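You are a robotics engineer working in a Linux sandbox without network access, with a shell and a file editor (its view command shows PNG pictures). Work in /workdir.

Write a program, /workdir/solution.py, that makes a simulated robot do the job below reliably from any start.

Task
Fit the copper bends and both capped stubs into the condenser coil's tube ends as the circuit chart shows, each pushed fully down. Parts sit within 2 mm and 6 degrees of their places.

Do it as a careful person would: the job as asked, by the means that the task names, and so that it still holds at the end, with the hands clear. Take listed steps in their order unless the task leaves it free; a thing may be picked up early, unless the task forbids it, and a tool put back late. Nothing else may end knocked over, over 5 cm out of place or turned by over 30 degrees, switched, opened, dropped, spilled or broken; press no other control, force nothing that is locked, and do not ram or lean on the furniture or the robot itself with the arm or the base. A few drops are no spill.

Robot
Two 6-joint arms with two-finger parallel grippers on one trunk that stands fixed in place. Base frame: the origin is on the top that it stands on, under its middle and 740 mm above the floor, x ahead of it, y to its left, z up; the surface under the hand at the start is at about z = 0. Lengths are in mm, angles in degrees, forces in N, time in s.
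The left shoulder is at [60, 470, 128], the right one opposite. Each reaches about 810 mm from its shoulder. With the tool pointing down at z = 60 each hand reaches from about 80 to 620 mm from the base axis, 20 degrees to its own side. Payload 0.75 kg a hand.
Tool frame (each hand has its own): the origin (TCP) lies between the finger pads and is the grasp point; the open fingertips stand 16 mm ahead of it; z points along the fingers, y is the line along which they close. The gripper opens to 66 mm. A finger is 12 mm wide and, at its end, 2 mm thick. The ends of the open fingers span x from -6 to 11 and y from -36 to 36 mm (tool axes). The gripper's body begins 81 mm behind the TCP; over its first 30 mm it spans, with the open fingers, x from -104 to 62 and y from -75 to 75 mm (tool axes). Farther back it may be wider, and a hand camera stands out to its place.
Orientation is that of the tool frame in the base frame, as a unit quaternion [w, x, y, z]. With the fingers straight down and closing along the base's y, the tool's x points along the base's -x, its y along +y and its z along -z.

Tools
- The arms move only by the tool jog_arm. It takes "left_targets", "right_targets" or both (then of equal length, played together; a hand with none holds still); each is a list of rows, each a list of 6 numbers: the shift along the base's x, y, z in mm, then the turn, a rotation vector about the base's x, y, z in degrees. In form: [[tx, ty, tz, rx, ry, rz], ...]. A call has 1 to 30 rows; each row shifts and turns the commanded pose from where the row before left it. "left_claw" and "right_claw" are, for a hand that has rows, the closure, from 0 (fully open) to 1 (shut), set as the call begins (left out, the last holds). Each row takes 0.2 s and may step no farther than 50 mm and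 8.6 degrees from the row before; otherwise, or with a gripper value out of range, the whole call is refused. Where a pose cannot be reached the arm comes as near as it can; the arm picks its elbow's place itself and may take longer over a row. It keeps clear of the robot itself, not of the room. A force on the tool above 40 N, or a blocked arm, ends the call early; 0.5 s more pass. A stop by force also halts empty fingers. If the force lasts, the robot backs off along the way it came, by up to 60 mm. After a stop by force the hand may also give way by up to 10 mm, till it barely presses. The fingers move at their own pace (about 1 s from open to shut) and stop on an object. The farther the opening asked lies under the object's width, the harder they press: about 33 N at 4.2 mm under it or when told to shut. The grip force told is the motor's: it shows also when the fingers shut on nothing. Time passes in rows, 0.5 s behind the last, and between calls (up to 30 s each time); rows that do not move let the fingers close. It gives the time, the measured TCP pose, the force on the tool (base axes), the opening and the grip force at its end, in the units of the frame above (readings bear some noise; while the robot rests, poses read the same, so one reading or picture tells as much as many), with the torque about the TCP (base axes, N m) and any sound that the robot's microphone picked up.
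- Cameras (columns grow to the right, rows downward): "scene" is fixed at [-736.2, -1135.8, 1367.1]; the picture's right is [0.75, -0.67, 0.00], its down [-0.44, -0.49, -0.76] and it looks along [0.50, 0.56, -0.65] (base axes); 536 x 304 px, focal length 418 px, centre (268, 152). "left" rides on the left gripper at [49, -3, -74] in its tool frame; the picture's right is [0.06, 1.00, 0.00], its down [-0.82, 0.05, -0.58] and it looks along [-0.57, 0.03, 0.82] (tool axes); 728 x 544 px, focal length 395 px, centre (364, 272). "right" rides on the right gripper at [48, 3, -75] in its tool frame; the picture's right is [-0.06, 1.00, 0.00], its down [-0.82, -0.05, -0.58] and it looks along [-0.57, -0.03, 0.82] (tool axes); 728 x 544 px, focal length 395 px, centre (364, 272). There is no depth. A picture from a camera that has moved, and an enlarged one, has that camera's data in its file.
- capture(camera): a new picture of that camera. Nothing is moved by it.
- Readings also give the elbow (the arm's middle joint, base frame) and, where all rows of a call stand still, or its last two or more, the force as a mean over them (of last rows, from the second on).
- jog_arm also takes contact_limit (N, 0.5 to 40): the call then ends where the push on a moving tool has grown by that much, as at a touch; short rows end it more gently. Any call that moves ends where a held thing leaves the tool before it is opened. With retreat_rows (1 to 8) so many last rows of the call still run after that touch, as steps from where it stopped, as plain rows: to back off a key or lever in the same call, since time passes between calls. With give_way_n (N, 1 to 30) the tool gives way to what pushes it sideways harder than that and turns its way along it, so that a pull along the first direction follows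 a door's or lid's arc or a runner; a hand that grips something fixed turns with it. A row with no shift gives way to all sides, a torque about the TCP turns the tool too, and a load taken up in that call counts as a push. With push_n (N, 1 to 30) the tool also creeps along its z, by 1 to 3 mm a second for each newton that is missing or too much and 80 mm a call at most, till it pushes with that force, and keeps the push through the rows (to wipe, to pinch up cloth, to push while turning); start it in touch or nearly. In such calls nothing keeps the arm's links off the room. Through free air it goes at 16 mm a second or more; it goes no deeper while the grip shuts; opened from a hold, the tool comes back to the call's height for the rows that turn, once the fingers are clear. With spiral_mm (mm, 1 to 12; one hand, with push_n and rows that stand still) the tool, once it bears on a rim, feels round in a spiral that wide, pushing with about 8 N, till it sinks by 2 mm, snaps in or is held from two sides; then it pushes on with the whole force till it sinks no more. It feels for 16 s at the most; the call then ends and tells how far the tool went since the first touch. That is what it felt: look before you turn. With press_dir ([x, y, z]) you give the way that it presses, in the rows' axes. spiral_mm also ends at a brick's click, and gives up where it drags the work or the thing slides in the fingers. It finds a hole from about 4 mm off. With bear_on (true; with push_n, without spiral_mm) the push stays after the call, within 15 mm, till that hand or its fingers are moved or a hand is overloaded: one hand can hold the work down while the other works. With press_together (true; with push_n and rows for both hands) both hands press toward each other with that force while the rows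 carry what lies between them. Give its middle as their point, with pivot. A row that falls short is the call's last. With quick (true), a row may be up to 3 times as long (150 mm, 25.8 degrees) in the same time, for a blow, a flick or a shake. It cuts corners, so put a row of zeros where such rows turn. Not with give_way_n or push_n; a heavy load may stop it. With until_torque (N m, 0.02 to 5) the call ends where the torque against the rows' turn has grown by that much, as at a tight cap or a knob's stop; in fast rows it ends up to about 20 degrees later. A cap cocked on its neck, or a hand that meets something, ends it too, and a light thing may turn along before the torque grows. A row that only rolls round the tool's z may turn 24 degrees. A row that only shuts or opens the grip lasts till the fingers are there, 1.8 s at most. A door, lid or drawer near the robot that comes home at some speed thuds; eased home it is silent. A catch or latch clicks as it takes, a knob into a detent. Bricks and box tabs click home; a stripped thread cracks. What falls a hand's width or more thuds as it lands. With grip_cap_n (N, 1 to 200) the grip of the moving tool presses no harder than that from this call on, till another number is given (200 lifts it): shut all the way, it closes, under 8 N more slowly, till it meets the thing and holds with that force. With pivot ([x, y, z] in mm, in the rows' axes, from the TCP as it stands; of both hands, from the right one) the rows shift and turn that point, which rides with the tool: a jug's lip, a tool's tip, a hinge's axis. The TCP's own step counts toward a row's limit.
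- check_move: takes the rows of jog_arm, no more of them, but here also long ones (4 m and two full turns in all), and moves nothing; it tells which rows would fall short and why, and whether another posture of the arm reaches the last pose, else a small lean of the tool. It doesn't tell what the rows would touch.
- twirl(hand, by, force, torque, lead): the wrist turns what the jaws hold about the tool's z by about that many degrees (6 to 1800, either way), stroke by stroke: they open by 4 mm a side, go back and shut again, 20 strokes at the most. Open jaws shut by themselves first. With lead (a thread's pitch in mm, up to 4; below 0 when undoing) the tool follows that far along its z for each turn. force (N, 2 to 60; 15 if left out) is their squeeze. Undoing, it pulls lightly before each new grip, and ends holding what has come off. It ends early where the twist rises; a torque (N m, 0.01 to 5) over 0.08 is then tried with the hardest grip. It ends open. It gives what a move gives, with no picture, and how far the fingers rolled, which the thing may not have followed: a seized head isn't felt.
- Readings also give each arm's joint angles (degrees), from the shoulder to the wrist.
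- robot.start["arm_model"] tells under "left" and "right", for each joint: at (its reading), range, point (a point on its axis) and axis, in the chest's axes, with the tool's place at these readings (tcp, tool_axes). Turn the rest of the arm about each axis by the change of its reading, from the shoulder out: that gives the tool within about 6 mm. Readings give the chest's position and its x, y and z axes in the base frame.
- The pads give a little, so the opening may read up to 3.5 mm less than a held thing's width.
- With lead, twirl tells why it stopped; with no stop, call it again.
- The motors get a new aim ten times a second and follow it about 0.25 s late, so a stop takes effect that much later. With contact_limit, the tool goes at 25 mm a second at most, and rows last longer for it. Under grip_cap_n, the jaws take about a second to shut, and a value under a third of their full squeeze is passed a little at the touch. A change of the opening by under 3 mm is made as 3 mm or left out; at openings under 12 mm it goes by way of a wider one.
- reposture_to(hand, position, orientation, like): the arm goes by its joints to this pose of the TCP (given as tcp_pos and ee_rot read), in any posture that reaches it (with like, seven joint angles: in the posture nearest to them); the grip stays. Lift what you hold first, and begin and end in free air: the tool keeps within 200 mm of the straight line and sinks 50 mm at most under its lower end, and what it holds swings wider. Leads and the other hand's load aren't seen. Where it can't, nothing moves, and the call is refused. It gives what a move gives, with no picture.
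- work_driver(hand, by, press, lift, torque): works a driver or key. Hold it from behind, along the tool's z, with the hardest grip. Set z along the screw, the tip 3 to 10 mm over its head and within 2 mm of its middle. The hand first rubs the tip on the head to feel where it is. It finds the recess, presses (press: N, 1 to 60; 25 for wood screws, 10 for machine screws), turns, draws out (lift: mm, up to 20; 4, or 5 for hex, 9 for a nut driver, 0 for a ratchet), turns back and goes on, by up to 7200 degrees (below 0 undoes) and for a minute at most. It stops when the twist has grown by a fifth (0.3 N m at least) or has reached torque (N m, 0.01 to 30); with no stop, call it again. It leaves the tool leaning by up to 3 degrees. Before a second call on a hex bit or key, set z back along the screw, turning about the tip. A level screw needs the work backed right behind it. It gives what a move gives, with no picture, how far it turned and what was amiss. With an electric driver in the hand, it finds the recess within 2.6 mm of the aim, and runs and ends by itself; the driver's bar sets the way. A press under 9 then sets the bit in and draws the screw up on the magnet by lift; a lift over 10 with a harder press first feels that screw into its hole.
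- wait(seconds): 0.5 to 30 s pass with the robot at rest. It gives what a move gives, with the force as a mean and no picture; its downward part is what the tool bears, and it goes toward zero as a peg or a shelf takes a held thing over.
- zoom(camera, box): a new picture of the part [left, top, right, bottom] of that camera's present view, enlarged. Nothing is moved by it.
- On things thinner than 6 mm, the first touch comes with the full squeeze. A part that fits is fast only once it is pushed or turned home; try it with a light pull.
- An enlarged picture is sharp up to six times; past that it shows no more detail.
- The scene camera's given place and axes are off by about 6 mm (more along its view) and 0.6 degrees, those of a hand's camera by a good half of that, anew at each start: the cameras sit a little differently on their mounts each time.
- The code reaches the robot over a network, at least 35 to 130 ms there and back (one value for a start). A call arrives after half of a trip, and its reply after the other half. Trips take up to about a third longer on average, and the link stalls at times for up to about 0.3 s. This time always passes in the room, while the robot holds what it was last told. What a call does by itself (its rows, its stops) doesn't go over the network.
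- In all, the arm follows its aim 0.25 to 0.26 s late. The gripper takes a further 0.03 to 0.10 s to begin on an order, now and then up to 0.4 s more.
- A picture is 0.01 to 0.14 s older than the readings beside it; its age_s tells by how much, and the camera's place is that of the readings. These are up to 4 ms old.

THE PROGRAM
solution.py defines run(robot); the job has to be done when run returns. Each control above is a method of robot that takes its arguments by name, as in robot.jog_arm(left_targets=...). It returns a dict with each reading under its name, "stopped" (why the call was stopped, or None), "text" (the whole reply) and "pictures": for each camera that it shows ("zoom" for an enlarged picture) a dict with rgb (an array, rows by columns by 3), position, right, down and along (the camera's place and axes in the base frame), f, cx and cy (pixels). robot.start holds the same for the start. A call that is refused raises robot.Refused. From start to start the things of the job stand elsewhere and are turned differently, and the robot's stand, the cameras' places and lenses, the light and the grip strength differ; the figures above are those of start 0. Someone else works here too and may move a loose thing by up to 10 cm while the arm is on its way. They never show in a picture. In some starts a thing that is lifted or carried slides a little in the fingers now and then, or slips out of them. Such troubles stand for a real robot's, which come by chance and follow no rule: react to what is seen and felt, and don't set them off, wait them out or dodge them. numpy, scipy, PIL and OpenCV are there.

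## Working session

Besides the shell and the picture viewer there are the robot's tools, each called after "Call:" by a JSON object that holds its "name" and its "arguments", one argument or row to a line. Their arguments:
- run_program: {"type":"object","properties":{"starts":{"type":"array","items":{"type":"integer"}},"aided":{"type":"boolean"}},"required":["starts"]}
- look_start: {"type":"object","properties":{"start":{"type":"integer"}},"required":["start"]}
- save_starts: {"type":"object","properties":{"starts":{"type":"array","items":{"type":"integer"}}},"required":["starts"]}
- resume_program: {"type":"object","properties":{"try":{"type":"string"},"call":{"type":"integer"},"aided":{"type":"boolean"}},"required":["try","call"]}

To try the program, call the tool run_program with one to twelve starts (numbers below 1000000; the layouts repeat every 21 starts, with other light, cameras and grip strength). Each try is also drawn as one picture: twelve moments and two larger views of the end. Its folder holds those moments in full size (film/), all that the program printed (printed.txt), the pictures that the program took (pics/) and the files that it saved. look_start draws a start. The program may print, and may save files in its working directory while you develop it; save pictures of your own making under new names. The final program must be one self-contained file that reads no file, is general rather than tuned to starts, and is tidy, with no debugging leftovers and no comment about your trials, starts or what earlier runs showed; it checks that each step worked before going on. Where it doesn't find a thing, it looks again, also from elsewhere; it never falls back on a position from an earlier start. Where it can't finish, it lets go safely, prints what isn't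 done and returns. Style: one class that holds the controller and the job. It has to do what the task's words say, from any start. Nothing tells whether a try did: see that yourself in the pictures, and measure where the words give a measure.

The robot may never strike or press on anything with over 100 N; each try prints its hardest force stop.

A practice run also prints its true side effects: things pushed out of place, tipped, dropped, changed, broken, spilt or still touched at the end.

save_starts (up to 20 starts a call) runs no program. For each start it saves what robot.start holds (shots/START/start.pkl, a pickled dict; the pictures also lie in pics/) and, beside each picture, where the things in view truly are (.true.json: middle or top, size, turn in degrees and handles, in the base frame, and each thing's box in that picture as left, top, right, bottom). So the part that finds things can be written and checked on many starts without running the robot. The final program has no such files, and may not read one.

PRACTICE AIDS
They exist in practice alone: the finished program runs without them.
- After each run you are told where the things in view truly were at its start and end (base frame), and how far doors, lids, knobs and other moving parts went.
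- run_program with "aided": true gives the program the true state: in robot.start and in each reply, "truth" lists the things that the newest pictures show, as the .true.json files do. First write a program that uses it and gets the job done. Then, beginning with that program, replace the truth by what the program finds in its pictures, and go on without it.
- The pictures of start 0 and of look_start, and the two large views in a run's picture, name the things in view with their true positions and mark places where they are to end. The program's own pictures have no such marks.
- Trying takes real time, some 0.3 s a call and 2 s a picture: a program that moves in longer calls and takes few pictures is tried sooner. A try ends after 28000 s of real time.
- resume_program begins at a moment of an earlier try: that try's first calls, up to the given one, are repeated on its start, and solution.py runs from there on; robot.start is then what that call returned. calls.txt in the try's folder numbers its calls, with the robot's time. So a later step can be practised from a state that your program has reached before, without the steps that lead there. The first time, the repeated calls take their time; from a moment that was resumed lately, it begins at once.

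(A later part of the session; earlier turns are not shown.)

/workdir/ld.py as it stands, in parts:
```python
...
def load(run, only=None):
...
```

```bash
cd /workdir; cat src/50_* src/60_* 
```

```text
    # ------------------------------------------------------------ finding the parts

    def unobstructed(self, eye, points):
        """Which points can be seen from the eye with no fixture in the way."""
        way = points[:, None] + unit(eye - points)[:, None] * np.arange(12, 220, 14)[:, None]
        return (distance_to(self.room, way.reshape(-1, 3)).reshape(len(points), -1) > 0).all(1)

    def shows(self, view, points):
        return (in_picture(view, points) & sample(view.free, project(view, points))
                & self.unobstructed(view.camera[:3, 3], points))

    def evidence(self, view):
        """For each colour of the parts, a picture that is 1 where it shows, -1 where not, and 0 where that is open."""
        _, red_blue, red_green, warm = view.colours.transpose(2, 0, 1)
        red, size = (warm > 0.2) & (red_blue < 1.25 * red_green), 2 * int(view.f / 220) + 1
        masks = {"copper": (warm > COPPER) & ~red, "red": red, "blue": warm < BLUE}
        images = {colour: view.free * (2 * cv2.morphologyEx(mask.astype(np.float32), cv2.MORPH_CLOSE,
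                                                            np.ones((size, size), np.uint8)) - 1)
                  for colour, mask in masks.items()}
        fixed = [("copper", (-27, -192, -END_HEIGHT), (27, 192, 1)), ("blue", (-46, 205, -COIL_TOP), (46, 265, -100)),
                 ("blue", (-46, -265, -COIL_TOP), (46, -205, -100))]
        for colour, low, high in fixed:
            points = apply(self.coil, box_points(low, high, 20))
            points = points[depth(view, points) > 15]
            if len(points) > 2:
                cv2.fillConvexPoly(images[colour], cv2.convexHull(project(view, points).astype(np.int32)), 0)
        for slot in self.slots:
            if slot.filled:
                self.blank(view, slot.part, self.place_of(slot), images)
        return images

    @staticmethod
    def blank(view, part, T, images):
        """Wipes a part out of the pictures of evidence."""
        line = apply(T, part.line)
        if depth(view, line).min() > 15:
            thickness = int(2.8 * part.radii.max() * view.f / depth(view, line).mean())
            for image in images.values():
                cv2.polylines(image, [project(view, line).astype(np.int32)], False, 0, max(1, thickness))

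    def on_floor(self, spot):
        """The point under a spot on the table or tray."""
        local = apply(inv(self.coil), spot)
        return np.r_[spot[:2], 10.0 * (abs(local[0] + 140) < 50 and 30 < abs(local[1]) < 310)]

    def detect(self, view, part, images):
        """The loose parts of one kind that a view shows, with rough poses. They are wiped out of the evidence."""
        found, marks = [], images[part.colour[-1]]
        count, labels = cv2.connectedComponents((marks > 0).astype(np.uint8))
        for label in np.flatnonzero(np.bincount(labels.ravel()) > 40)[1:]:
            for _ in range(3):
                rows, columns = np.nonzero((labels == label) & (marks > 0))
                if len(rows) < 40:
                    break
                spot = on_level(view, [columns.mean(), rows.mean()], part.height * (0.6 if part.span else 0.8))
                area = len(rows) * (depth(view, spot) / view.f) ** 2
                if not (-300 < spot[0] < 520 and abs(spot[1]) < 640 and depth(view, spot) < 560
                        and angle_between(view.camera[:3, 3] - spot, UP) < 52
                        and max(120, 25 * (part.span - 30)) < area < (4000 if part.span else 800)):
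                    break
                score, T = match_shape(view, images, part, self.on_floor(spot), part.resting)[0]
                if score < 0.6 or distance_to(self.room, np.array([[*middle_of(part, T)[:2], 28]]))[0] < 3:
                    break
                found.append(Record(part=part, pose=T, quality=score * min(1, 250 / depth(view, spot)), failures=0,
                                    staged=False))
                self.blank(view, part, T, images)
        return found

    def update_parts(self, view):
        """Brings the list of loose parts in line with a view."""
        images = self.evidence(view)
        coloured = np.max(list(images.values()), 0) >= 0
        for part in PARTS:
            found = self.detect(view, part, images)
            for item in [item for item in self.loose if item.part is part]:
                line = apply(item.pose, part.line[part.line[:, 2] > 13][::3])
                shown = self.shows(view, line) & (depth(view, line) < 480)
                matches = sample(coloured, project(view, line))[shown].mean() if shown.any() else 1
                near = [new for new in found
                        if np.linalg.norm((middle_of(part, new.pose) - middle_of(part, item.pose))[:2]) < 20]
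                if near:
                    found = without(found, near[0])
                    if near[0].quality > item.quality or matches < 0.5:
                        item.pose, item.quality = near[0].pose, near[0].quality
                elif shown.mean() > 0.5 and matches < 0.25:
                    self.loose = without(self.loose, item)
                elif part is not BEND:
                    self.blank(view, part, item.pose, images)
            self.loose += found

    def missing(self):
        """How many of the parts still to be fitted aren't on the list of loose ones."""
        return sum(max(0, sum(slot.part is part and not slot.filled for slot in self.slots)
                       - sum(item.part is part for item in self.loose)) for part in PARTS)

    def survey(self, looks=8):
        """Looks over the table, each time from where most of what is unseen shows, till all parts are found."""
        cells = np.stack(np.meshgrid(np.arange(-140, 440, 30), np.arange(-555, 560, 30), 25.0), -1).reshape(-1, 3)
        cells = cells[distance_to(self.room, cells) > 4]
        weights = 1 / (1 + (np.hypot((cells[:, 0] - 120) / 170, cells[:, 1] / 430)) ** 6)
        options, things = [], self.things()
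        for hand, x, y, yaw in itertools.product(HANDS, (20, 130, 240, 340), (40, 160, 280, 400), range(0, 360, 60)):
            T = pose([x, y * SIDE[hand], 250] + self.dice.uniform(-20, 20, 3)) @ turn(y=15, z=yaw) @ DOWN
            q = self.posture(hand, T)
            if q is not None and self.clearance(hand, q, 66, things) > TRAVEL_ROOM:
                view = Record(**vars(self.lens[hand]), camera=T @ self.eye(hand))
                view.rgb, rays = view.open, unit(view.camera[:3, 3] - cells)
                seen = in_picture(view, cells, 30) & sample(view.open, project(view, cells)) & (rays[:, 2] > 0.68)
                seen[seen] = self.unobstructed(view.camera[:3, 3], cells[seen]) if seen.any() else False
                options.append(Record(hand=hand, tool=T, seen=seen))
        for _ in range(looks):
            if not self.missing() or not options:
                return
            best = max(options, key=lambda option: weights[option.seen].sum() * (1 + 0.5 * (option.hand is self.out)))
            options = without(options, best)
            self.grip(best.hand, 66)
            if self.travel(best.hand, best.tool):
                self.update_parts(self.look(best.hand))
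                weights[best.seen] *= 0.15

    def look_over(self, hand, points, face=UP):
        """Takes a hand to where its camera shows these points and this face well, and brings the list in line."""
        things, start, options = self.things(), self.joints(hand), []
        for height, lean, yaw in itertools.product((115, 165, 215), (0, 15, 30, -15), range(0, 360, 30)):
            T = pose(points.mean(0)) @ turn(y=lean, z=yaw) @ DOWN @ pose([0.32 * height - 10, 0, -height])
            q = self.posture(hand, T)
            if q is not None:
                edge_on = max(0, 0.35 - abs(face @ unit((T @ self.eye(hand))[:3, 3] - points.mean(0))))
                options.append((np.linalg.norm((q - start) * [1, 1, 1, 1, 1, 0.4]) + height / 2 + abs(lean)
                                + 300 * edge_on + self.dice.uniform(0, 25), q, T))
        for _, q, T in sorted(options, key=lambda option: option[0]):
            if (self.clearance(hand, q, 66, things) > 15
                    and self.unobstructed((T @ self.eye(hand))[:3, 3], points).mean() > 0.9):
                self.grip(hand, 66)
                if not self.travel(hand, T):
                    return False
                self.update_parts(self.look(hand))
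                return True
        return False

    def refine(self, view, part, T, spread, reaches=(3, 2, 1.2, 0.7), covers=()):
        return fit([view], lambda eye: part_outline(eye, part), T, spread, middle_of(part, T), reaches, covers)

    def inspect(self, item, hands):
        """Looks at a loose part from near by and finds its exact pose."""
        part = item.part
        for hand in hands:
            if self.look_over(hand, apply(item.pose, part.line[part.line[:, 2] > 10][::4]), item.pose[:3, 1]):
                break
        else:
            return False
        if not any(other is item for other in self.loose):
            return False
        view = self.look_at(hand, apply(item.pose, part.line))
        images = self.evidence(view)
        guesses = match_shape(view, images, part, self.on_floor(middle_of(part, item.pose)), part.resting)
        best, tried, covers = None, [], self.things(item)
        for score, T in guesses:
            if score < guesses[0][0] - 0.2 or len(tried) == 4:
                break
            if all(angle_between(T[:3, 2], other[:3, 2]) > 12 for other in tried):
                tried.append(T)
                result = self.refine(view, part, T, [5, 5, 4, 8, 8, 8] if part.span else [5, 5, 0.7, 1, 1, 1],
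                                     (5, 4, 3, 2, 1.2, 0.7), covers)
                if result and (best is None or result.count * result.share > best.count * best.share):
                    best = result
        if best is None or best.share < 0.5 or best.count < 30:
            item.quality *= 0.5
            return False
        item.pose, item.quality = best.pose, 1 + best.share
        return True

    # ------------------------------------------------------------ planning

    def place_of(self, slot):
        """The pose of the part that sits fully down in a slot."""
        ends = ENDS[list(slot.ends)]
        along = ends[0] - ends[-1]
        return self.coil @ pose(ends.mean(0) - SEAT * UP) @ turn(z=np.degrees(np.arctan2(along[1], along[0])))

    def effort(self, hand, T, width, things):
        """How awkward it is to bring the tool to T and away again; infinite where it can't be done."""
        postures = []
        for way in (T, shifted(T, HOVER * UP), T @ pose(-HOVER * UP), T @ pose(-15 * UP)):
            postures.append(self.posture(hand, way))
            if postures[-1] is None:
                return np.inf
        room = np.inf
        for q in postures:
            room = min(room, self.clearance(hand, q, width, things))
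            if room < -2.5:
                return np.inf
        return 3 * max(0, 1 - room / 6) ** 2 + max(0, 45 - postures[1][2]) / 10 + max(0, abs(postures[0][5]) - 140) / 20

    def seating(self, hand, slot, tool):
        """The effort and the pose of the easiest way to seat a part that the tool holds so (in the part's frame)."""
        things, width = self.things(slot), 22 if slot.part.span else 26
        goals = [self.place_of(slot) @ turn(z=yaw) for yaw in slot.part.yaws]
        return min(((self.effort(hand, goal @ tool, width, things)
                     + 0.3 * (goal @ tool)[1, 0] * np.sign((goal[1, 3] - self.coil[1, 3])), goal) for goal in goals),
                   key=lambda option: option[0])

    def stages(self, item, slot):
        """Free places to set a part down for a better hold, with what it will cost to go on from each."""
        part, things, here = item.part, self.things(item), item.pose[:3, 3]
        grid = np.stack(np.meshgrid(np.arange(-340, 60, 22), np.arange(-396, 400, 22), -COIL_TOP), -1).reshape(-1, 3)
        spots = apply(self.coil, grid)
        room = distance_to(self.room, spots + 30 * UP, things, floor=False)
        spots = spots[room > 22][np.argsort((np.linalg.norm(spots - here, axis=1) / 8 - np.minimum(room, 60))[room > 22])]
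        plain = [grasp for grasp in part.grasps if grasp.cost < 0.5]
        takers = [(hand, grasp) for hand in HANDS for grasp in plain if self.seating(hand, slot, grasp.tool)[0] < 4]
        raisers = [(hand, grasp) for hand in HANDS for grasp in part.grasps if grasp.raises]
        levels = [(6, turn(), takers), (14, turn(), list(itertools.product(HANDS, plain))),
                  (20, turn(x=90) @ pose([0, 7, -part.height / 2]), raisers)]
        return Record(spots=spots, things=things, levels=levels, part=part, known={})

    def staging(self, hand, stages, tool, opening, limit=np.inf):
        """The cost and the pose of the best way to set down a part that the tool holds so."""
        part, things = stages.part, stages.things
        for level, (cost, attitude, next_holds) in enumerate(stages.levels):
            best, good = (np.inf, None), 0
            flips = [attitude @ turn(z=yaw) for yaw in (0, 180)]
            flips = [T for T in flips if (moved(T @ tool, gripper_balls(opening)) @ [0, 0, 1, -1]).min() > 0]
            for (index, spot), yaw, T in itertools.product(enumerate(stages.spots), range(0, 360, 30), flips):
                if cost >= limit or good > 12 or best[0] < cost + 0.5:
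                    break
                P = pose(spot) @ turn(z=yaw) @ T
                if self.posture(hand, P @ tool) is None:
                    continue
                if (level, index, yaw) not in stages.known:
                    line = apply(P, part.line[::3])
                    free = distance_to(self.room, line, things, floor=False).min() > TUBE + 6
                    stages.known[level, index, yaw] = free and any(
                        self.effort(other, P @ grasp.tool, grasp.opening, things) < 2.2 for other, grasp in next_holds)
                if stages.known[level, index, yaw]:
                    effort = cost + self.effort(hand, P @ tool, opening, things)
                    good += effort < np.inf
                    best = (effort, P) if effort < best[0] else best
            if best[1] is not None:
                return best
        return np.inf, None

    def plan(self, item, slot):
        """The hand and the grasp that get a loose part into its slot, or nearer to it, most easily."""
        things, options, best = self.things(item), [], (np.inf, None)
        for grasp, hand in itertools.product(item.part.grasps, HANDS):
            T = item.pose @ grasp.tool
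            if T[2, 2] < -0.5 and grasp.cost + 6 * (not grasp.straight) < best[0]:
                cost = grasp.cost + self.effort(hand, T, grasp.opening, things) - 0.5 * T[2, 2]
                cost += min(item.failures, 3) * self.dice.uniform(0, 1.5)
                if cost < np.inf:
                    options.append((cost, hand, grasp))
                if grasp.straight and cost < best[0]:
                    total = cost + self.seating(hand, slot, grasp.tool)[0]
                    best = (total, Record(hand=hand, grasp=grasp, direct=True)) if total < best[0] else best
        stages = None
        for cost, hand, grasp in sorted(options, key=lambda option: option[0] - 8 * option[2].raises)[:24]:
            if cost + 6 < best[0]:
                stages = stages or self.stages(item, slot)
                total = cost + self.staging(hand, stages, grasp.tool, grasp.opening, best[0] - cost)[0]
                best = (total, Record(hand=hand, grasp=grasp, direct=False)) if total < best[0] else best
        return best
```

```bash
cd /workdir; cat src/70_* src/80_*; cat e5.py; cat e6.py; cat dev_base.py
```

```text
    # ------------------------------------------------------------ handling

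    def reach(self, hand, T, point, within, step=8):
        """Goes straight to T and corrects the pose there."""
        return not self.jog(hand, self.straight(hand, T, step), rest=1) and self.settle(hand, T, point, within)

    def shift(self, hand, way):
        return self.jog(hand, self.straight(hand, shifted(self.tool(hand), way), 10), rest=1)

    def press(self, hand, force, rows=10, **options):
        """Lowers the tool till it pushes down with this force."""
        self.call("jog_arm", **{hand + "_targets": [[0.0] * 6] * rows}, push_n=force, press_dir=[0, 0, -1], **options)
        self.play[hand] = np.zeros(6)

    def let_go(self, hand, opening):
        """Opens the fingers and draws them back."""
        self.grip(hand, opening)
        self.shift(hand, -HOVER * self.tool(hand)[:3, 2])

    def holding(self, hand, held):
        return -5.5 < self.state[hand + "_width"] - held.grasp.width < 3

    def see_hold(self, hand, held):
        """Finds how the part sits in the fingers. Tells whether it was seen there."""
        part, tool = held.part, self.tool(hand)
        view = self.look_at(hand, apply(tool @ held.pose, part.line), 14)
        R, pinch = np.kron(np.eye(2), tool[:3, :3]), apply(tool, [FINGER_MIDDLE, 0, 8])
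        prior, best = R @ np.diag(1 / np.array([2.5, 0.8, 2.5, 4, 4, 3]) ** 2) @ R.T, None
        for drop, swing in ((0, 0), (0, 9), (0, -9), (6, 0), (0, 20), (0, -20), (6, 14), (6, -14), (0, 35), (0, -35)):
            guess = nudge(tool @ held.pose, np.r_[-drop * UP, swing * tool[:3, 1]], pinch)
            result = fit([view], lambda eye: part_outline(eye, part), guess, prior, pinch, (3, 2, 1.2, 0.7))
            if result is not None and (best is None or result.count * result.share > best.count * best.share + 4):
                best = result
            if best is not None and best.share > 0.85 and swing:
                break
        if best is None or best.share < 0.45:
            return False
        held.pose = inv(view.camera @ inv(view.eye)) @ best.pose
        return True

    def pick(self, item, hand, grasp):
        """Takes a loose part up. Gives what is held, or None."""
        part, tip = item.part, [FINGER_MIDDLE, 0, FINGERTIP]
        self.grip(hand, grasp.opening)
        if not self.travel(hand, item.pose @ grasp.tool @ pose(-HOVER * UP)):
            return None
        view = self.look_at(hand, apply(item.pose, part.line))
        found = self.refine(view, part, item.pose, [4, 4, 3, 1.5, 1.5, 3], (5, 3, 2, 1.2, 0.7), self.things(item))
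        if found is None or found.share < 0.5:
            return None
        item.pose = found.pose
        T = item.pose @ grasp.tool
        self.reach(hand, T @ pose(-18 * UP), tip, 2)
        self.reach(hand, T, tip, 1.2, 5)
        self.grip(hand, 0)
        held = Record(part=part, pose=inv(self.tool(hand)) @ item.pose, grasp=grasp)
        if self.holding(hand, held):
            self.shift(hand, HOVER * UP)
        if not self.holding(hand, held):
            self.let_go(hand, grasp.opening)
            return None
        self.loose = without(self.loose, item)
        return held

    def carry(self, hand, held, goal):
        """Brings the held part above the goal and finds how it sits in the fingers there."""
        return (self.travel(hand, shifted(goal, HOVER * UP) @ inv(held.pose), held) and self.holding(hand, held)
                and self.see_hold(hand, held))

    def put_down(self, hand, held, item, slot):
        """Sets the held part on the table, so that it can be taken anew."""
        self.see_hold(hand, held)
        goal = self.staging(hand, self.stages(item, slot), inv(held.pose), held.grasp.opening)[1]
        if goal is None or not self.holding(hand, held):
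            return
        self.carry(hand, held, goal)
        if self.holding(hand, held):
            self.reach(hand, shifted(goal, 7 * UP) @ inv(held.pose), held.pose[:3, 3], 2)
            self.press(hand, 3, 7)
            self.shift(hand, 2 * UP)
            item.pose, item.quality = goal, 0.3
            self.loose.append(item)
            self.let_go(hand, held.grasp.opening)

    def insert(self, hand, held, slot):
        """Pushes the held part into its slot and lets go. Tells whether it went in."""
        effort, goal = self.seating(hand, slot, inv(held.pose))
        if effort == np.inf or not self.carry(hand, held, goal):
            return False
        covers = np.r_[self.things(), part_balls(held.part, self.tool(hand) @ held.pose)]
        self.sight_coil(self.look(hand), covers=covers)
        for attempt in range(3):
            goal = min((self.place_of(slot) @ turn(z=yaw) for yaw in slot.part.yaws),
                       key=lambda option: np.linalg.norm(gap(option, goal)))
            T, tips = goal @ inv(held.pose), held.pose[:3, 3]
            self.reach(hand, shifted(T, (SEAT + 6) * UP), tips, 0.8)
            if not self.holding(hand, held):
                return False
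            self.press(hand, 10, **({"spiral_mm": 4} if attempt else {}))
            if apply(self.tool(hand), tips)[2] < goal[2, 3] + 2.5:
                self.shift(hand, 4 * UP)
                self.let_go(hand, 22 if held.part.span else 26)
                return True
            self.shift(hand, HOVER * UP)
            if not (self.holding(hand, held) and self.see_hold(hand, held)):
                return False
        return False

    def standing_proud(self, hand, slot):
        """How far the part in a slot stands above its place as the hand sees it now; None if it isn't seen there."""
        part, place = slot.part, self.place_of(slot)
        view = self.look_at(hand, apply(place, part.line))
        result = fit([view], lambda eye: part_outline(eye, part, SEAT + 1), place, [2, 2, 4, 3, 3, 2],
                     middle_of(part, place), (3, 2, 1.2, 0.7), self.things(slot))
        return None if result is None or result.share < 0.5 else result.moved[2]

    # ------------------------------------------------------------ the job

    def fill(self, slot):
        """Fits a part into a slot, by way of the table where it has to be taken anew."""
        for _ in range(12):
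            if not any(item.part is slot.part for item in self.loose):
                self.survey()
            items = [item for item in self.loose if item.part is slot.part]
            if not items:
                continue
            item = min(items, key=lambda item: 150 * item.failures - item.pose[1, 3] - 1000 * item.staged)
            item.staged = False
            hands = sorted(HANDS, key=lambda hand: -SIDE[hand] * item.pose[1, 3] - 120 * (hand == self.out))
            way = self.inspect(item, hands) and self.plan(item, slot)[1]
            held = way and self.pick(item, way.hand, way.grasp)
            if not held:
                item.failures += 1
            elif way.direct and self.insert(way.hand, held, slot):
                slot.filled = True
                self.standing_proud(way.hand, slot)
                return
            elif self.holding(way.hand, held):
                self.put_down(way.hand, held, item, slot)
                item.staged = True

    def do_job(self):
        if not self.get_bearings():
            return
        self.slots = [Record(part=BEND if k < 8 else (CROSSOVER, BLUE_STUB, RED_STUB)[k - 8], ends=ends, filled=False)
                      for k, ends in enumerate(CHART)]
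        self.survey()
        for slot in self.slots:
            self.fill(slot)
        self.park(self.out)
def show(part,T): return f"{part.name[:5]}{middle_of(part,T).round(1).tolist()}y{np.degrees(np.arctan2(T[1,0],T[0,0])):.0f}t{angle_between(T[:3,2],UP):.0f}"
def r1(a): return np.round(a,1).tolist()
_fit=fit
def fit(views,outline,T,*a,**k):
    r=_fit(views,outline,T,*a,**k); views[0].fits=getattr(views[0],'fits',[])+[r and (int(r.count),round(float(r.share),2))]; return r
class Exp(Dev):
    def truth(self,near):
        return ' '.join(f"TRUE{t['centre']}y{t['yaw']:.0f}t{t['tilt']}" for t in self.state.get('truth') or [] if np.linalg.norm(np.array(t['centre'])-near)<30)
    def note(self,*a): say(self.n,f"{self.state['time_s']:.0f}s",*a)
    def mark(self,part,T): self.views[-1].parts=[(part.name,T)]
    def get_bearings(self):
        r=super().get_bearings(); self.note('bearings',r,len(self.sightings),r1(self.coil[:3,3]),r1(self.flaws['left'][:12]),r1(self.flaws['right'][:12])); return r
    def survey(self,*a):
        super().survey(*a); self.note('survey missing',self.missing(),' '.join(show(i.part,i.pose) for i in self.loose))
    def inspect(self,item,hands):
        r=super().inspect(item,hands); self.mark(item.part,item.pose); self.note('inspect',r,show(item.part,item.pose),getattr(self.views[-1],'fits',None),self.truth(middle_of(item.part,item.pose))); return r
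    def plan(self,item,slot):
        t=time.time(); c,p=super().plan(item,slot); self.note('plan',slot.ends,round(c,1),p and f"{p.hand} g{p.grasp.cost:.1f} w{p.grasp.width:.0f} direct={p.direct}",f'{time.time()-t:.0f}s'); return c,p
    def pick(self,item,hand,grasp):
        r=super().pick(item,hand,grasp); self.mark(item.part,item.pose); self.note('pick',bool(r),self.views[-1].n,show(item.part,item.pose),getattr(self.views[-1],'fits',None),'w',self.state[hand+'_width'],r and r1(gap(r.pose,inv(grasp.tool)))); return r
    def see_hold(self,hand,held):
        r=super().see_hold(hand,held); T=self.tool(hand)@held.pose; self.mark(held.part,T); self.note(' hold',r,r1(gap(held.pose,inv(held.grasp.tool))),self.views[-1].fits,show(held.part,T),self.truth(middle_of(held.part,T))); self.held=held; return r
    def travel(self,hand,T,held=None):
        r=super().travel(hand,T,held)
        if not r: self.note(' TRAVEL FAILED',hand,r1(T[:3,3]),r1(gap(self.tool(hand),T)))
        return r
    def sight_coil(self,view,*a,**k):
        r=super().sight_coil(view,*a,**k)
        if not r or view.chi>15: self.note(' coil',r,getattr(view,'chi',None),getattr(view,'fits',None))
        return r
    def press(self,hand,force,*a,**k):
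        P=self.held.pose[:3,3]; b=apply(self.tool(hand),P); super().press(hand,force,*a,**k); e=apply(self.tool(hand),P)
        self.note(' press',force,k,'from',r1(b),'to',r1(e),'F',self.state[hand+'_force'],'w',self.state[hand+'_width'])
    def put_down(self,hand,held,item,slot):
        super().put_down(hand,held,item,slot); self.note('put_down',show(item.part,item.pose))
    def insert(self,hand,held,slot):
        r=super().insert(hand,held,slot); self.note('insert',r,slot.ends); return r
    def standing_proud(self,hand,slot):
        r=super().standing_proud(hand,slot); self.mark(slot.part,self.place_of(slot)); self.note('PROUD',r,self.views[-1].fits,self.truth(middle_of(slot.part,self.place_of(slot)))); return r
    def main(self): self.do_job(); self.note('END',[s.ends for s in self.slots if not s.filled])
class Exp(Exp):
    def raw(self,h,dq,rest=1):
        arm=self.arm[h]; q=self.joints(h); row=gap(forward(arm,q+dq)[0],forward(arm,q)[0])
        self.call('jog_arm',**{h+'_targets':[np.round(row,4).tolist()]+[[0.0]*6]*rest}); return self.joints(h)-q
    def main(self):
        self.get_bearings(); h='left'; rng=np.random.default_rng(1)
        self.travel(h,pose([150,300,170])@DOWN); self.maps=[]; start=self.reading(h)
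        for k in range(260):
            a=np.radians(rng.uniform(-110,20)); r=rng.uniform(110,230)
            T=pose([60+r*np.cos(a),470+r*np.sin(a),rng.uniform(15,90)])@pose(R=rot(np.r_[rng.normal(size=2)*18,0]))@turn(z=rng.uniform(-180,180))@DOWN
            q=self.posture(h,T)
            if q is None or abs(q[5])>150 or self.clearance(h,q,26,np.zeros((0,4)))<-10: continue
            N=forward(self.arm[h],q)[0]; mid=forward(self.arm[h],q*[1,0,0,1,1,1]+[0,0,80,0,0,0])[0]
            rows=[gap(shifted(N,100*UP),start),np.array([0,0,-100,0,0,0])]
            try: r=self.robot.check_move(left_targets=np.round(rows,2).tolist())
            except Exception as e: say('refused',e); continue
            self.maps.append((q,r['text']))
        self.travel(h,pose([280,100,215])@turn(y=14)@DOWN)
        for j,steps in ((4,[.3,.3,.3,-.3,-.3,-.3,.15,.15,.15,.15]),(0,[.1,.1,.1,-.1,-.1,-.1,.05,.05,.05,.05]),(3,[.3,.3,.3,-.3,-.3,-.3]),(1,[.3]*5+[-.3]*7),(2,[.3]*5+[-.3]*6)):
            for s in steps:
                a=self.raw(h,np.eye(6)[j]*s); b=self.raw(h,np.zeros(6),2); say('step',j,s,a,'then',b)
        self.slots=[Record(part=BEND,ends=e,filled=False) for e in CHART[:8]]; slot=self.slots[0]
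        self.look_over(h,np.array([[146.,118,32]])); item=min(self.loose,key=lambda i:np.hypot(*(i.pose[:2,3]-[146,118])))
        self.inspect(item,[h]); way=self.plan(item,slot)[1]; held=self.pick(item,h,way.grasp)
        goal=self.seating(h,slot,inv(held.pose))[1]; self.carry(h,held,goal); self.sight_coil(self.look(h),covers=part_balls(held.part,self.tool(h)@held.pose))
        goal=min((self.place_of(slot)@turn(z=yaw) for yaw in (0,180)),key=lambda o:np.linalg.norm(gap(o,goal)))
        offs=[(0,0),(0,0)]+[(x*s,y*s) for s in (1,1.6,2.2,2.8) for x,y in ((1,0),(-1,0),(0,1),(0,-1))]
        for off in offs:
            T=goal@pose([*off,0])@inv(held.pose); tips=held.pose[:3,3]; tr=[]
            for up in (11,7,4,1.5,-1.5,-5):
                self.jog(h,self.straight(h,shifted(T,(SEAT+up)*UP),8),rest=1); tr.append(r1(apply(inv(goal),apply(self.tool(h),tips))-SEAT*UP))
            self.call('jog_arm',**{h+'_targets':[[0.0]*6]*6},push_n=4,press_dir=[0,0,-1]); self.play[h]*=0
            say('TRIAL',off,tr,'end',r1(apply(inv(goal),apply(self.tool(h),tips))),self.state[h+'_force'])
            self.shift(h,38*UP); self.see_hold(h,held)

import pickle, time, sys, traceback, builtins
np.set_printoptions(precision=2, suppress=True, linewidth=220)
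_LOG = []
def say(*a):
    s = ' '.join(str(x) for x in a); _LOG.append(s)
class Dev(CoilFitter):
    def __init__(self, robot):
        self.n = 0; self.views = []; self.calls = []; self.start_truth = robot.start.get('truth')
        super().__init__(robot)
    def call(self, name, **kw):
        r = super().call(name, **kw); self.n += 1
        self.calls.append((name, kw, {k: v for k, v in r.items() if k not in ('pictures', 'truth')}))
        if r.get('stopped'): say(self.n, 'STOP', r['stopped'][:150])
        return r
    def look(self, hand, *a, **k):
        v = super().look(hand, *a, **k); v.n = self.n; v.state = {k: x for k, x in self.state.items() if k not in ('pictures', 'arm_model', 'text')}
        self.views.append(v); return v
    def save(self):
        vs = []
        for v in self.views:
            d = {k: x for k, x in vars(v).items() if k not in ('rgb', 'colours', 'free', 'fit')}
            d['free'] = np.packbits(v.free); vs.append(d)
        keep = {k: x for k, x in vars(self).items() if k not in ('robot', 'views', 'state')}
        keep['state'] = {k: x for k, x in self.state.items() if k != 'pictures'}
        pickle.dump(dict(views=vs, me=keep), open('dev.pkl', 'wb'))
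        open('log.txt', 'w').write('\n'.join(_LOG) + '\n')
def run(robot):
    me = Exp(robot)
    try: me.main()
    except Exception: say(traceback.format_exc()); print(traceback.format_exc()[-700:])
    me.save()
```

```bash
cd /workdir; grep -vE "^step" runs/011_start7/log.txt | cut -c1-230 | tail -60; cat ld.py ov.py cl.py sub.py
```

```text
27 60s bearings True 10 [283.4, -50.2, 137.0] [1.2, -0.3, 0.1, -3.3, -0.7, -3.9, 0.2, 0.5, 0.0, -0.1, -0.2, -0.1] [-0.9, -0.5, 0.5, 2.8, -1.3, -0.6, 1.2, 0.1, -0.1, 0.2, -0.3, -0.0]
135 199s inspect True short[149.1, 117.0, 31.3]y73t0 [(87, 0.84), (87, 0.84), (87, 0.84)] TRUE[146.0, 118.0, 32.0]y72t0
135 199s plan (10, 1) 0.3 left g0.0 w13 direct=True 0s
142 211s pick True 138 short[149.2, 116.3, 31.8]y73t0 [(83, 0.87)] w 9.4 [-0.5, 0.2, -2.5, -0.1, -0.1, 0.4]
144 219s  hold True [-0.8, -0.4, -1.9, 1.7, -2.1, 0.5] [(33, 0.42), (36, 0.44), (18, 0.34), (36, 0.56), (27, 0.39), (30, 0.52), (30, 0.4), (21, 0.4), (33, 0.41), (13, 0.28)] short[282.9, 98.8, 185.1]y-151t4 TRUE[280.0, 99.0, 187.0
TRIAL (0, 0) [[-0.4, 3.9, 4.3], [-0.5, -0.5, 6.6], [0.0, -0.2, 2.1], [0.0, -0.2, 1.9], [-1.4, -1.7, -0.7], [-1.0, -0.2, -5.1]] end [-0.6, -0.0, -1.3] [1.2, -3.9, 9.3]
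154 229s  hold False [-0.8, -0.4, -1.9, 1.7, -2.1, 0.5] [(30, 0.43), (27, 0.32), (18, 0.31), (18, 0.26), (28, 0.39), (23, 0.49), (21, 0.3), (19, 0.31), (33, 0.42), (12, 0.4)] short[282.7, 102.4, 176.4]y-150t1 TRUE[280.0, 102.0, 17
TRIAL (0, 0) [[1.0, 0.2, 9.5], [0.9, -0.6, 5.8], [0.2, -0.2, 3.9], [0.5, -0.1, 3.0], [-1.1, -1.4, -1.0], [-0.2, -0.7, -5.4]] end [-0.2, -0.0, -1.9] [1.1, -2.5, 9.0]
163 239s  hold False [-0.8, -0.4, -1.9, 1.7, -2.1, 0.5] [(31, 0.43), (29, 0.46), (19, 0.32), (20, 0.29), (29, 0.41), (21, 0.46), (26, 0.37), (14, 0.27), (35, 0.4), (12, 0.4)] short[283.0, 102.2, 172.8]y-150t1 TRUE[280.0, 102.0, 17
TRIAL (1, 0) [[-0.3, 0.8, 10.8], [1.7, 0.4, 7.2], [0.3, -0.4, 5.3], [0.6, -0.4, -0.6], [1.8, -1.5, -0.6], [0.5, -1.3, -4.6]] end [-0.4, -1.2, -0.4] [1.6, -2.3, 4.2]
172 249s  hold False [-0.8, -0.4, -1.9, 1.7, -2.1, 0.5] [(30, 0.39), (24, 0.29), (20, 0.31), (16, 0.25), (28, 0.4), (15, 0.34), (18, 0.24), (12, 0.21), (30, 0.34), (13, 0.43)] short[281.7, 103.2, 177.2]y-150t1 TRUE[279.0, 103.0, 1
TRIAL (-1, 0) [[0.3, -1.0, 9.1], [-0.7, 0.0, 7.0], [-1.0, 0.1, 3.6], [-1.0, -0.2, 1.9], [-1.2, -0.6, -1.7], [-2.0, 0.6, -3.7]] end [-2.1, 0.7, 8.2] [-0.8, 0.6, 7.0]
181 259s  hold True [-1.9, -1.2, -4.1, 3.6, -4.4, -2.0] [(41, 0.53), (36, 0.54), (18, 0.32), (22, 0.32), (30, 0.41), (21, 0.46), (28, 0.36), (14, 0.29), (28, 0.35), (15, 0.52)] short[284.5, 101.9, 190.3]y-148t3 TRUE[282.0, 102.0, 
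TRIAL (0, 1) [[0.9, 0.5, 8.8], [-0.6, 0.6, 4.2], [0.6, 0.1, -0.9], [-0.6, -1.0, -0.3], [-0.3, -0.2, -1.6], [-0.6, -1.1, -3.1]] end [-0.6, -1.3, 7.9] [1.4, -2.0, 6.8]
190 269s  hold False [-1.9, -1.2, -4.1, 3.6, -4.4, -2.0] [(32, 0.4), (32, 0.39), (22, 0.42), (30, 0.52), (20, 0.24), (22, 0.46), (27, 0.38), (15, 0.3), (18, 0.22), (11, 0.3)] short[282.8, 100.8, 188.9]y-150t0 TRUE[280.0, 101.0, 18
TRIAL (0, -1) [[2.3, -2.7, 6.9], [1.6, -1.6, 4.9], [-1.4, -2.1, 1.5], [-1.5, -2.2, 1.5], [-1.1, -1.5, -3.4], [-0.7, -1.6, -3.7]] end [-0.8, 0.3, 4.2] [0.8, -2.2, 5.0]
199 280s  hold False [-1.9, -1.2, -4.1, 3.6, -4.4, -2.0] [(31, 0.43), (20, 0.24), (18, 0.31), (18, 0.29), (25, 0.34), (16, 0.37), (28, 0.37), (15, 0.29), (30, 0.31), (17, 0.49)] short[281.8, 101.7, 181.6]y-150t0 TRUE[279.0, 102.0,
TRIAL (1.6, 0.0) [[3.1, -0.4, 10.2], [2.7, -0.2, 4.7], [2.2, -1.3, 4.5], [0.9, -1.5, -1.1], [0.3, -0.1, -2.4], [-0.1, 0.1, -4.7]] end [-0.0, 0.2, -0.2] [3.8, -9.5, 7.7]
208 290s  hold False [-1.9, -1.2, -4.1, 3.6, -4.4, -2.0] [(26, 0.35), (18, 0.26), (18, 0.3), (16, 0.27), (23, 0.32), (19, 0.4), (22, 0.33), (14, 0.26), (20, 0.22), (16, 0.37)] short[281.0, 102.8, 177.8]y-150t0 TRUE[279.0, 103.0, 1
TRIAL (-1.6, 0.0) [[0.6, 0.1, 13.7], [-1.1, -0.1, 6.2], [-2.7, 0.2, 3.4], [-2.0, -1.2, 0.2], [-1.5, -1.0, -2.2], [-0.4, 0.1, -4.6]] end [-0.2, 0.5, 7.0] [3.2, -10.1, 8.0]
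217 300s  hold False [-1.9, -1.2, -4.1, 3.6, -4.4, -2.0] [(26, 0.39), (26, 0.32), (18, 0.32), (12, 0.22), (18, 0.24), (16, 0.35), (20, 0.27), (14, 0.25), (21, 0.28), (15, 0.41)] short[283.2, 103.1, 185.9]y-150t0 TRUE[281.0, 103.0,
TRIAL (0.0, 1.6) [[-1.3, 0.9, 14.3], [-1.1, 2.5, 5.6], [-0.0, 2.2, 2.7], [1.5, 1.4, -0.6], [0.9, 0.2, -2.6], [-0.3, 0.3, -6.3]] end [-0.3, 0.3, -0.9] [1.6, -4.0, 10.5]
226 310s  hold False [-1.9, -1.2, -4.1, 3.6, -4.4, -2.0] [(27, 0.39), (23, 0.3), (18, 0.31), (17, 0.26), (23, 0.34), (16, 0.38), (25, 0.34), (15, 0.27), (29, 0.39), (15, 0.34)] short[283.4, 101.9, 177.1]y-150t1 TRUE[281.0, 102.0, 
TRIAL (0.0, -1.6) [[0.3, -1.5, 6.5], [0.2, -2.4, 6.4], [-0.3, -2.6, 2.9], [-1.3, -0.9, 1.7], [-1.1, -3.2, -2.4], [-1.1, -3.0, -2.4]] end [0.0, 0.5, 3.2] [1.5, -2.5, 4.4]
235 320s  hold False [-1.9, -1.2, -4.1, 3.6, -4.4, -2.0] [(23, 0.37), (22, 0.32), (18, 0.3), (20, 0.32), (29, 0.4), (16, 0.34), (21, 0.28), (13, 0.27), (28, 0.34), (16, 0.46)] short[282.2, 102.5, 180.1]y-150t1 TRUE[280.0, 103.0, 1
TRIAL (2.2, 0.0) [[2.7, 0.1, 12.3], [2.6, -1.0, 3.8], [2.6, -1.9, 3.3], [2.6, -1.3, 0.7], [2.4, -1.3, -0.1], [0.9, -0.1, -5.0]] end [0.1, 0.1, 1.9] [1.3, -0.8, 4.8]
244 330s  hold True [-2.8, -0.1, -6.8, 1.2, -6.6, -0.8] [(28, 0.45), (22, 0.27), (18, 0.31), (20, 0.31), (28, 0.42), (19, 0.43), (21, 0.3), (13, 0.25), (32, 0.34), (16, 0.4)] short[281.6, 100.4, 181.6]y-151t4 TRUE[279.0, 101.0, 18
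TRIAL (-2.2, 0.0) [[-1.9, -1.1, 8.8], [-2.1, -0.6, 5.5], [-3.1, -0.4, 4.8], [-1.5, -0.4, 1.4], [-0.7, -0.8, -1.8], [-0.6, -0.7, -4.1]] end [0.6, 0.9, 0.5] [-1.2, -3.9, 12.9]
253 339s  hold True [-3.9, 1.1, -7.2, -0.9, -6.7, -0.0] [(29, 0.47), (31, 0.44), (26, 0.51), (21, 0.38), (16, 0.27), (20, 0.53), (21, 0.3), (25, 0.53), (28, 0.33), (28, 0.61)] short[283.9, 103.5, 175.6]y-151t3 TRUE[281.0, 104.0, 1
TRIAL (0.0, 2.2) [[-0.2, 2.2, 10.0], [-1.7, 2.1, 7.2], [-0.6, 1.9, 4.4], [0.7, 0.5, 2.1], [0.8, 1.9, 0.1], [0.1, 2.1, -1.7]] end [-0.0, 1.9, 10.0] [-0.4, 0.6, 7.0]
262 349s  hold True [-13.6, 2.4, -9.1, -3.0, -39.2, 1.1] [(28, 0.47), (28, 0.36), (30, 0.56), (22, 0.4), (26, 0.33), (21, 0.64), (28, 0.4), (27, 0.6), (27, 0.42), (36, 0.6)] short[281.5, 99.6, 186.1]y-152t33 TRUE[281.0, 101.0, 186
TRIAL (0.0, -2.2) [[-1.2, -2.3, 12.1], [-0.9, -1.9, 10.7], [5.1, -0.4, 7.9], [0.2, -1.6, -2.2], [0.4, -2.4, -2.6], [1.6, -2.2, -4.1]] end [1.9, -2.3, 7.6] [-0.3, -1.9, 8.1]
271 360s  hold True [-22.9, -1.0, -16.3, 3.0, -60.7, -0.1] [(11, 0.25), (10, 0.3), (12, 0.32), (11, 0.27), (10, 0.26), (31, 0.7), (8, 0.25), (13, 0.42), (9, 0.18), (29, 0.57)] short[285.5, 108.8, 179.8]y-147t22 TRUE[285.0, 111.0, 
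TRIAL (2.8, 0.0) [[0.6, -0.1, 13.4], [2.4, 0.2, 9.9], [6.4, -0.1, 3.9], [7.7, 0.1, 1.9], [8.7, 0.6, 0.8], [9.8, 1.1, -0.8]] end [10.1, 1.0, 10.7] [-8.9, -1.3, 7.0]
280 371s  hold True [-21.9, -1.0, -15.5, 2.9, -60.3, 0.1] [(35, 0.76), (23, 0.64), (35, 0.65), (27, 0.59), (30, 0.68), (43, 0.57), (20, 0.53), (29, 0.6), None, (27, 0.38)] short[289.7, 107.8, 179.3]y-148t2 TRUE[290.0, 111.0, 179.0
TRIAL (-2.8, 0.0) [[-4.5, -0.1, 13.6], [-4.0, 0.1, 9.2], [-3.6, 0.8, 8.2], [-4.2, 0.7, 1.5], [-2.4, 1.4, 0.7], [1.4, 1.5, -6.0]] end [1.6, 1.3, 5.4] [0.0, 0.3, 6.5]
289 381s  hold True [-23.2, -1.4, -17.6, 3.9, -61.3, 2.1] [(20, 0.61), (19, 0.68), (23, 0.42), (20, 0.57), None, (22, 0.28), (18, 0.6), (25, 0.39), None, (26, 0.39)] short[281.9, 103.3, 177.0]y-152t1 TRUE[282.0, 106.0, 180.0]y-151
TRIAL (0.0, 2.8) [[2.1, 1.5, 11.6], [1.1, 2.9, 7.7], [-0.9, 2.8, 5.4], [-1.2, 2.6, -0.0], [-0.8, 2.8, -2.6], [-1.4, 2.4, -5.3]] end [-1.4, 2.4, 6.7] [3.4, -0.5, 4.8]
298 391s  hold True [-26.1, -2.5, -20.9, 6.0, -77.3, 2.5] [(25, 0.74), (21, 0.66), (31, 0.61), (22, 0.65), (16, 0.57), (33, 0.56), (18, 0.6), (32, 0.73), (9, 0.33), (40, 0.57)] short[282.2, 99.1, 180.6]y-150t16 TRUE[284.0, 103.0, 
TRIAL (0.0, -2.8) [[0.9, -3.1, 16.0], [1.4, -3.6, 6.4], [1.0, -2.6, 6.2], [0.7, -1.9, 6.2], [0.4, -1.6, 6.2], [-4.8, 3.5, -2.6]] end [-4.7, 2.8, 9.2] [2.0, -5.0, 7.0]
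307 401s  hold True [-25.0, -0.6, -23.0, 5.1, -85.7, -3.4] [(26, 0.46), (23, 0.44), (35, 0.52), (12, 0.26), (20, 0.61), (24, 0.42), (20, 0.41), (15, 0.27), (17, 0.38), (30, 0.51)] short[281.3, 106.2, 179.2]y-147t11 TRUE[287.0, 111
import pickle, glob, os, cv2, numpy as np
from core import *
from mont import mont
np.set_printoptions(precision=2, suppress=True, linewidth=200)
def load(run, only=None):
    d=pickle.load(open(f'runs/{run}/dev.pkl','rb'))
    fs=sorted(f for f in glob.glob(f'runs/{run}/pics/*.png') if not os.path.basename(f).startswith('000'))
    fs.sort(key=lambda f:int(os.path.basename(f).split('_')[0]))
    fs=fs[-len(d['views']):] if len(fs)>len(d['views']) else fs
    vs=[]
    for k,(v,f) in enumerate(zip(d['views'],fs)):
        v=Record(**v); v.file=f; v.id=int(os.path.basename(f).split('_')[0])
        if only is None or k in only:
            v.rgb=cv2.imread(f)[...,::-1].copy(); v.colours=colours(v.rgb)
            v.free=np.unpackbits(v.free)[:v.rgb.shape[0]*v.rgb.shape[1]].reshape(v.rgb.shape[:2]).astype(bool)
        vs.append(v)
    return vs, Record(**d['me'])
def draw(v, pts, col=(0,255,0), im=None, k=1, r=1):
    im=cv2.resize(v.rgb[...,::-1],None,fx=k,fy=k,interpolation=cv2.INTER_CUBIC) if im is None else im
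    for p in (project(v,pts) if pts.shape[1]==3 else pts):
        p=(p+.5)*k-.5
        if abs(p).max()<1e4: cv2.circle(im,(int(p[0]*16),int(p[1]*16)),int(r*16),col,-1,cv2.LINE_AA,4)
    return im
def rect(v,T,ext,k=10):
    """picture warped onto the xz-plane of T"""
    x,z=np.meshgrid(np.arange(ext[0],ext[1],1/k),np.arange(ext[3],ext[2],-1/k))
    p=project(v,apply(T,np.stack([x,0*x,z],-1))).astype(np.float32)
    im=cv2.remap(v.rgb[...,::-1].copy(),p[...,0],p[...,1],cv2.INTER_CUBIC)
    for a in range(int(np.ceil(ext[0]/10))*10,ext[1],10): cv2.line(im,(int((a-ext[0])*k),0),(int((a-ext[0])*k),im.shape[0]),(0,255,255),1)
    for a in range(int(np.ceil(ext[2]/10))*10,ext[3],10): cv2.line(im,(0,int((ext[3]-a)*k)),(im.shape[1],int((ext[3]-a)*k)),(0,255,255),1)
    return im
from ld import *
import sys
def overlay(v):
    im=v.rgb[...,::-1].copy()
    for name,T in getattr(v,'parts',[])[-1:]:
        if T is None: continue
        part=[p for p in PARTS if p.name==name][0]
        P=apply(T,part_outline(apply(inv(T),v.camera[:3,3]),part)[0]); h=behind_fingers(v,P)
        im=draw(v,P[~h],(0,255,0),im,r=1.2); im=draw(v,P[h],(255,0,0),im,r=1.2)
    cv2.putText(im,f'{v.n} {v.hand}',(5,22),0,.8,(0,255,255),2); return im
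if __name__=='__main__':
    run=sys.argv[1]; ns=list(map(int,sys.argv[2:])); vs,_=load(run,[]); idx=[k for k,v in enumerate(vs) if v.n in ns]; vs,me=load(run,idx)
    mont([overlay(vs[k]) for k in idx],'tmp/o.png',min(len(idx),3 if len(idx)>4 else 2),0.7 if len(idx)>4 else 1 if len(idx)<3 else .85)
    print([v.n for v in vs])
from ld import *
import sys
run=sys.argv[1]; a,b=map(int,sys.argv[2:4]); vs,me=load(run,[])
for k in range(a,min(b+1,len(me.calls)+1)):
    name,kw,r=me.calls[k-1]
    if name!='jog_arm': print(k,name,kw); continue
    h='left' if 'left_targets' in kw else 'right'; rows=np.array(kw[h+'_targets'])
    print(k,h,len(rows),rows.sum(0).round(1),{x:y for x,y in kw.items() if 'targets' not in x},'->',r[h+'_tcp_pos'],r[h+'_joint angles'],'F',r[h+'_force'],'w',r[h+'_width'],r['stopped'] or '', r['text'].split('chest axes')[-1].split('\n',1)[-1][:150].replace('\n',' '))
def sub(f,a,b,n=1):
    f='/workdir/src/'+[x for x in __import__('os').listdir('/workdir/src') if x.startswith(str(f).zfill(2))][0]
    s=open(f).read(); assert a in s,(f,a); open(f,'w').write(s.replace(a,b,n))
def cut(f,a,b,new):
    f='/workdir/src/'+[x for x in __import__('os').listdir('/workdir/src') if x.startswith(str(f).zfill(2))][0]
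    s=open(f).read(); i=s.index(a); j=s.index(b,i+1) if b else len(s); open(f,'w').write(s[:i]+new+s[j:])
```

```bash
cd /workdir; cat > t13.py <<'E'
import ld, numpy as np, collections, re
from core import *
me,views=ld.load('011_start7',[])[:2]
print(type(me), len(me.maps))
c=collections.Counter(re.sub(r'[-\d.]+','#',t)[:400] for q,t in me.maps)
for k,v in c.most_common(): print(v,k)
E
python3 t13.py
```

```text
Traceback (most recent call last):
  File "/workdir/t13.py", line 4, in <module>
    print(type(me), len(me.maps))
                        ^^^^^^^
AttributeError: 'list' object has no attribute 'maps'
```

```bash
cd /workdir; cat > t13.py <<'E'
import ld, numpy as np, collections, re
from core import *
views,me=ld.load('011_start7',[])[:2]
print(type(me), len(me.maps))
c=collections.Counter(re.sub(r'[-\d.]+','#',t)[:500] for q,t in me.maps)
for k,v in c.most_common(): print(v,k)
print(me.maps[0][1])
E
python3 t13.py; python3 ov.py 011_start7 144 154 244 262 271 289
```

```text
<class 'types.SimpleNamespace'> 168
90 every row is in reach
32 left hand would fall short: row # (row #: the arm would meet the robot's body; short by # mm and # degrees; no clear posture reaches the last pose from here; it does with the tool turned by [#, #, #] degrees about the base axes)
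30 left hand would fall short: row # (row #: the arm would meet the robot's body; short by # mm and # degrees; no clear posture reaches the last pose from here)
12 left hand would fall short: row #, # (row #: joint # at its end (# is at the shoulder); short by # mm and # degrees; another posture of the arm reaches the last pose)
2 left hand would fall short: row #, # (row #: joint # at its end (# is at the shoulder); short by # mm and # degrees; no clear posture reaches the last pose from here)
1 left hand would fall short: row # (row #: the arm would meet the robot's body; short by # mm and # degrees; another posture of the arm reaches the last pose)
1 left hand would fall short: row #, # (row #: joint # at its end (# is at the shoulder); short by # mm and # degrees; no clear posture reaches the last pose from here; it does with the tool turned by [#, #, #] degrees about the base axes)
every row is in reach
[3, 5, 7, 9, 12, 14, 15, 18, 20, 22, 25, 27, 131, 134, 135, 138, 144, 145, 154, 163, 172, 181, 190, 199, 208, 217, 226, 235, 244, 253, 262, 271, 280, 289, 298, 307]
```

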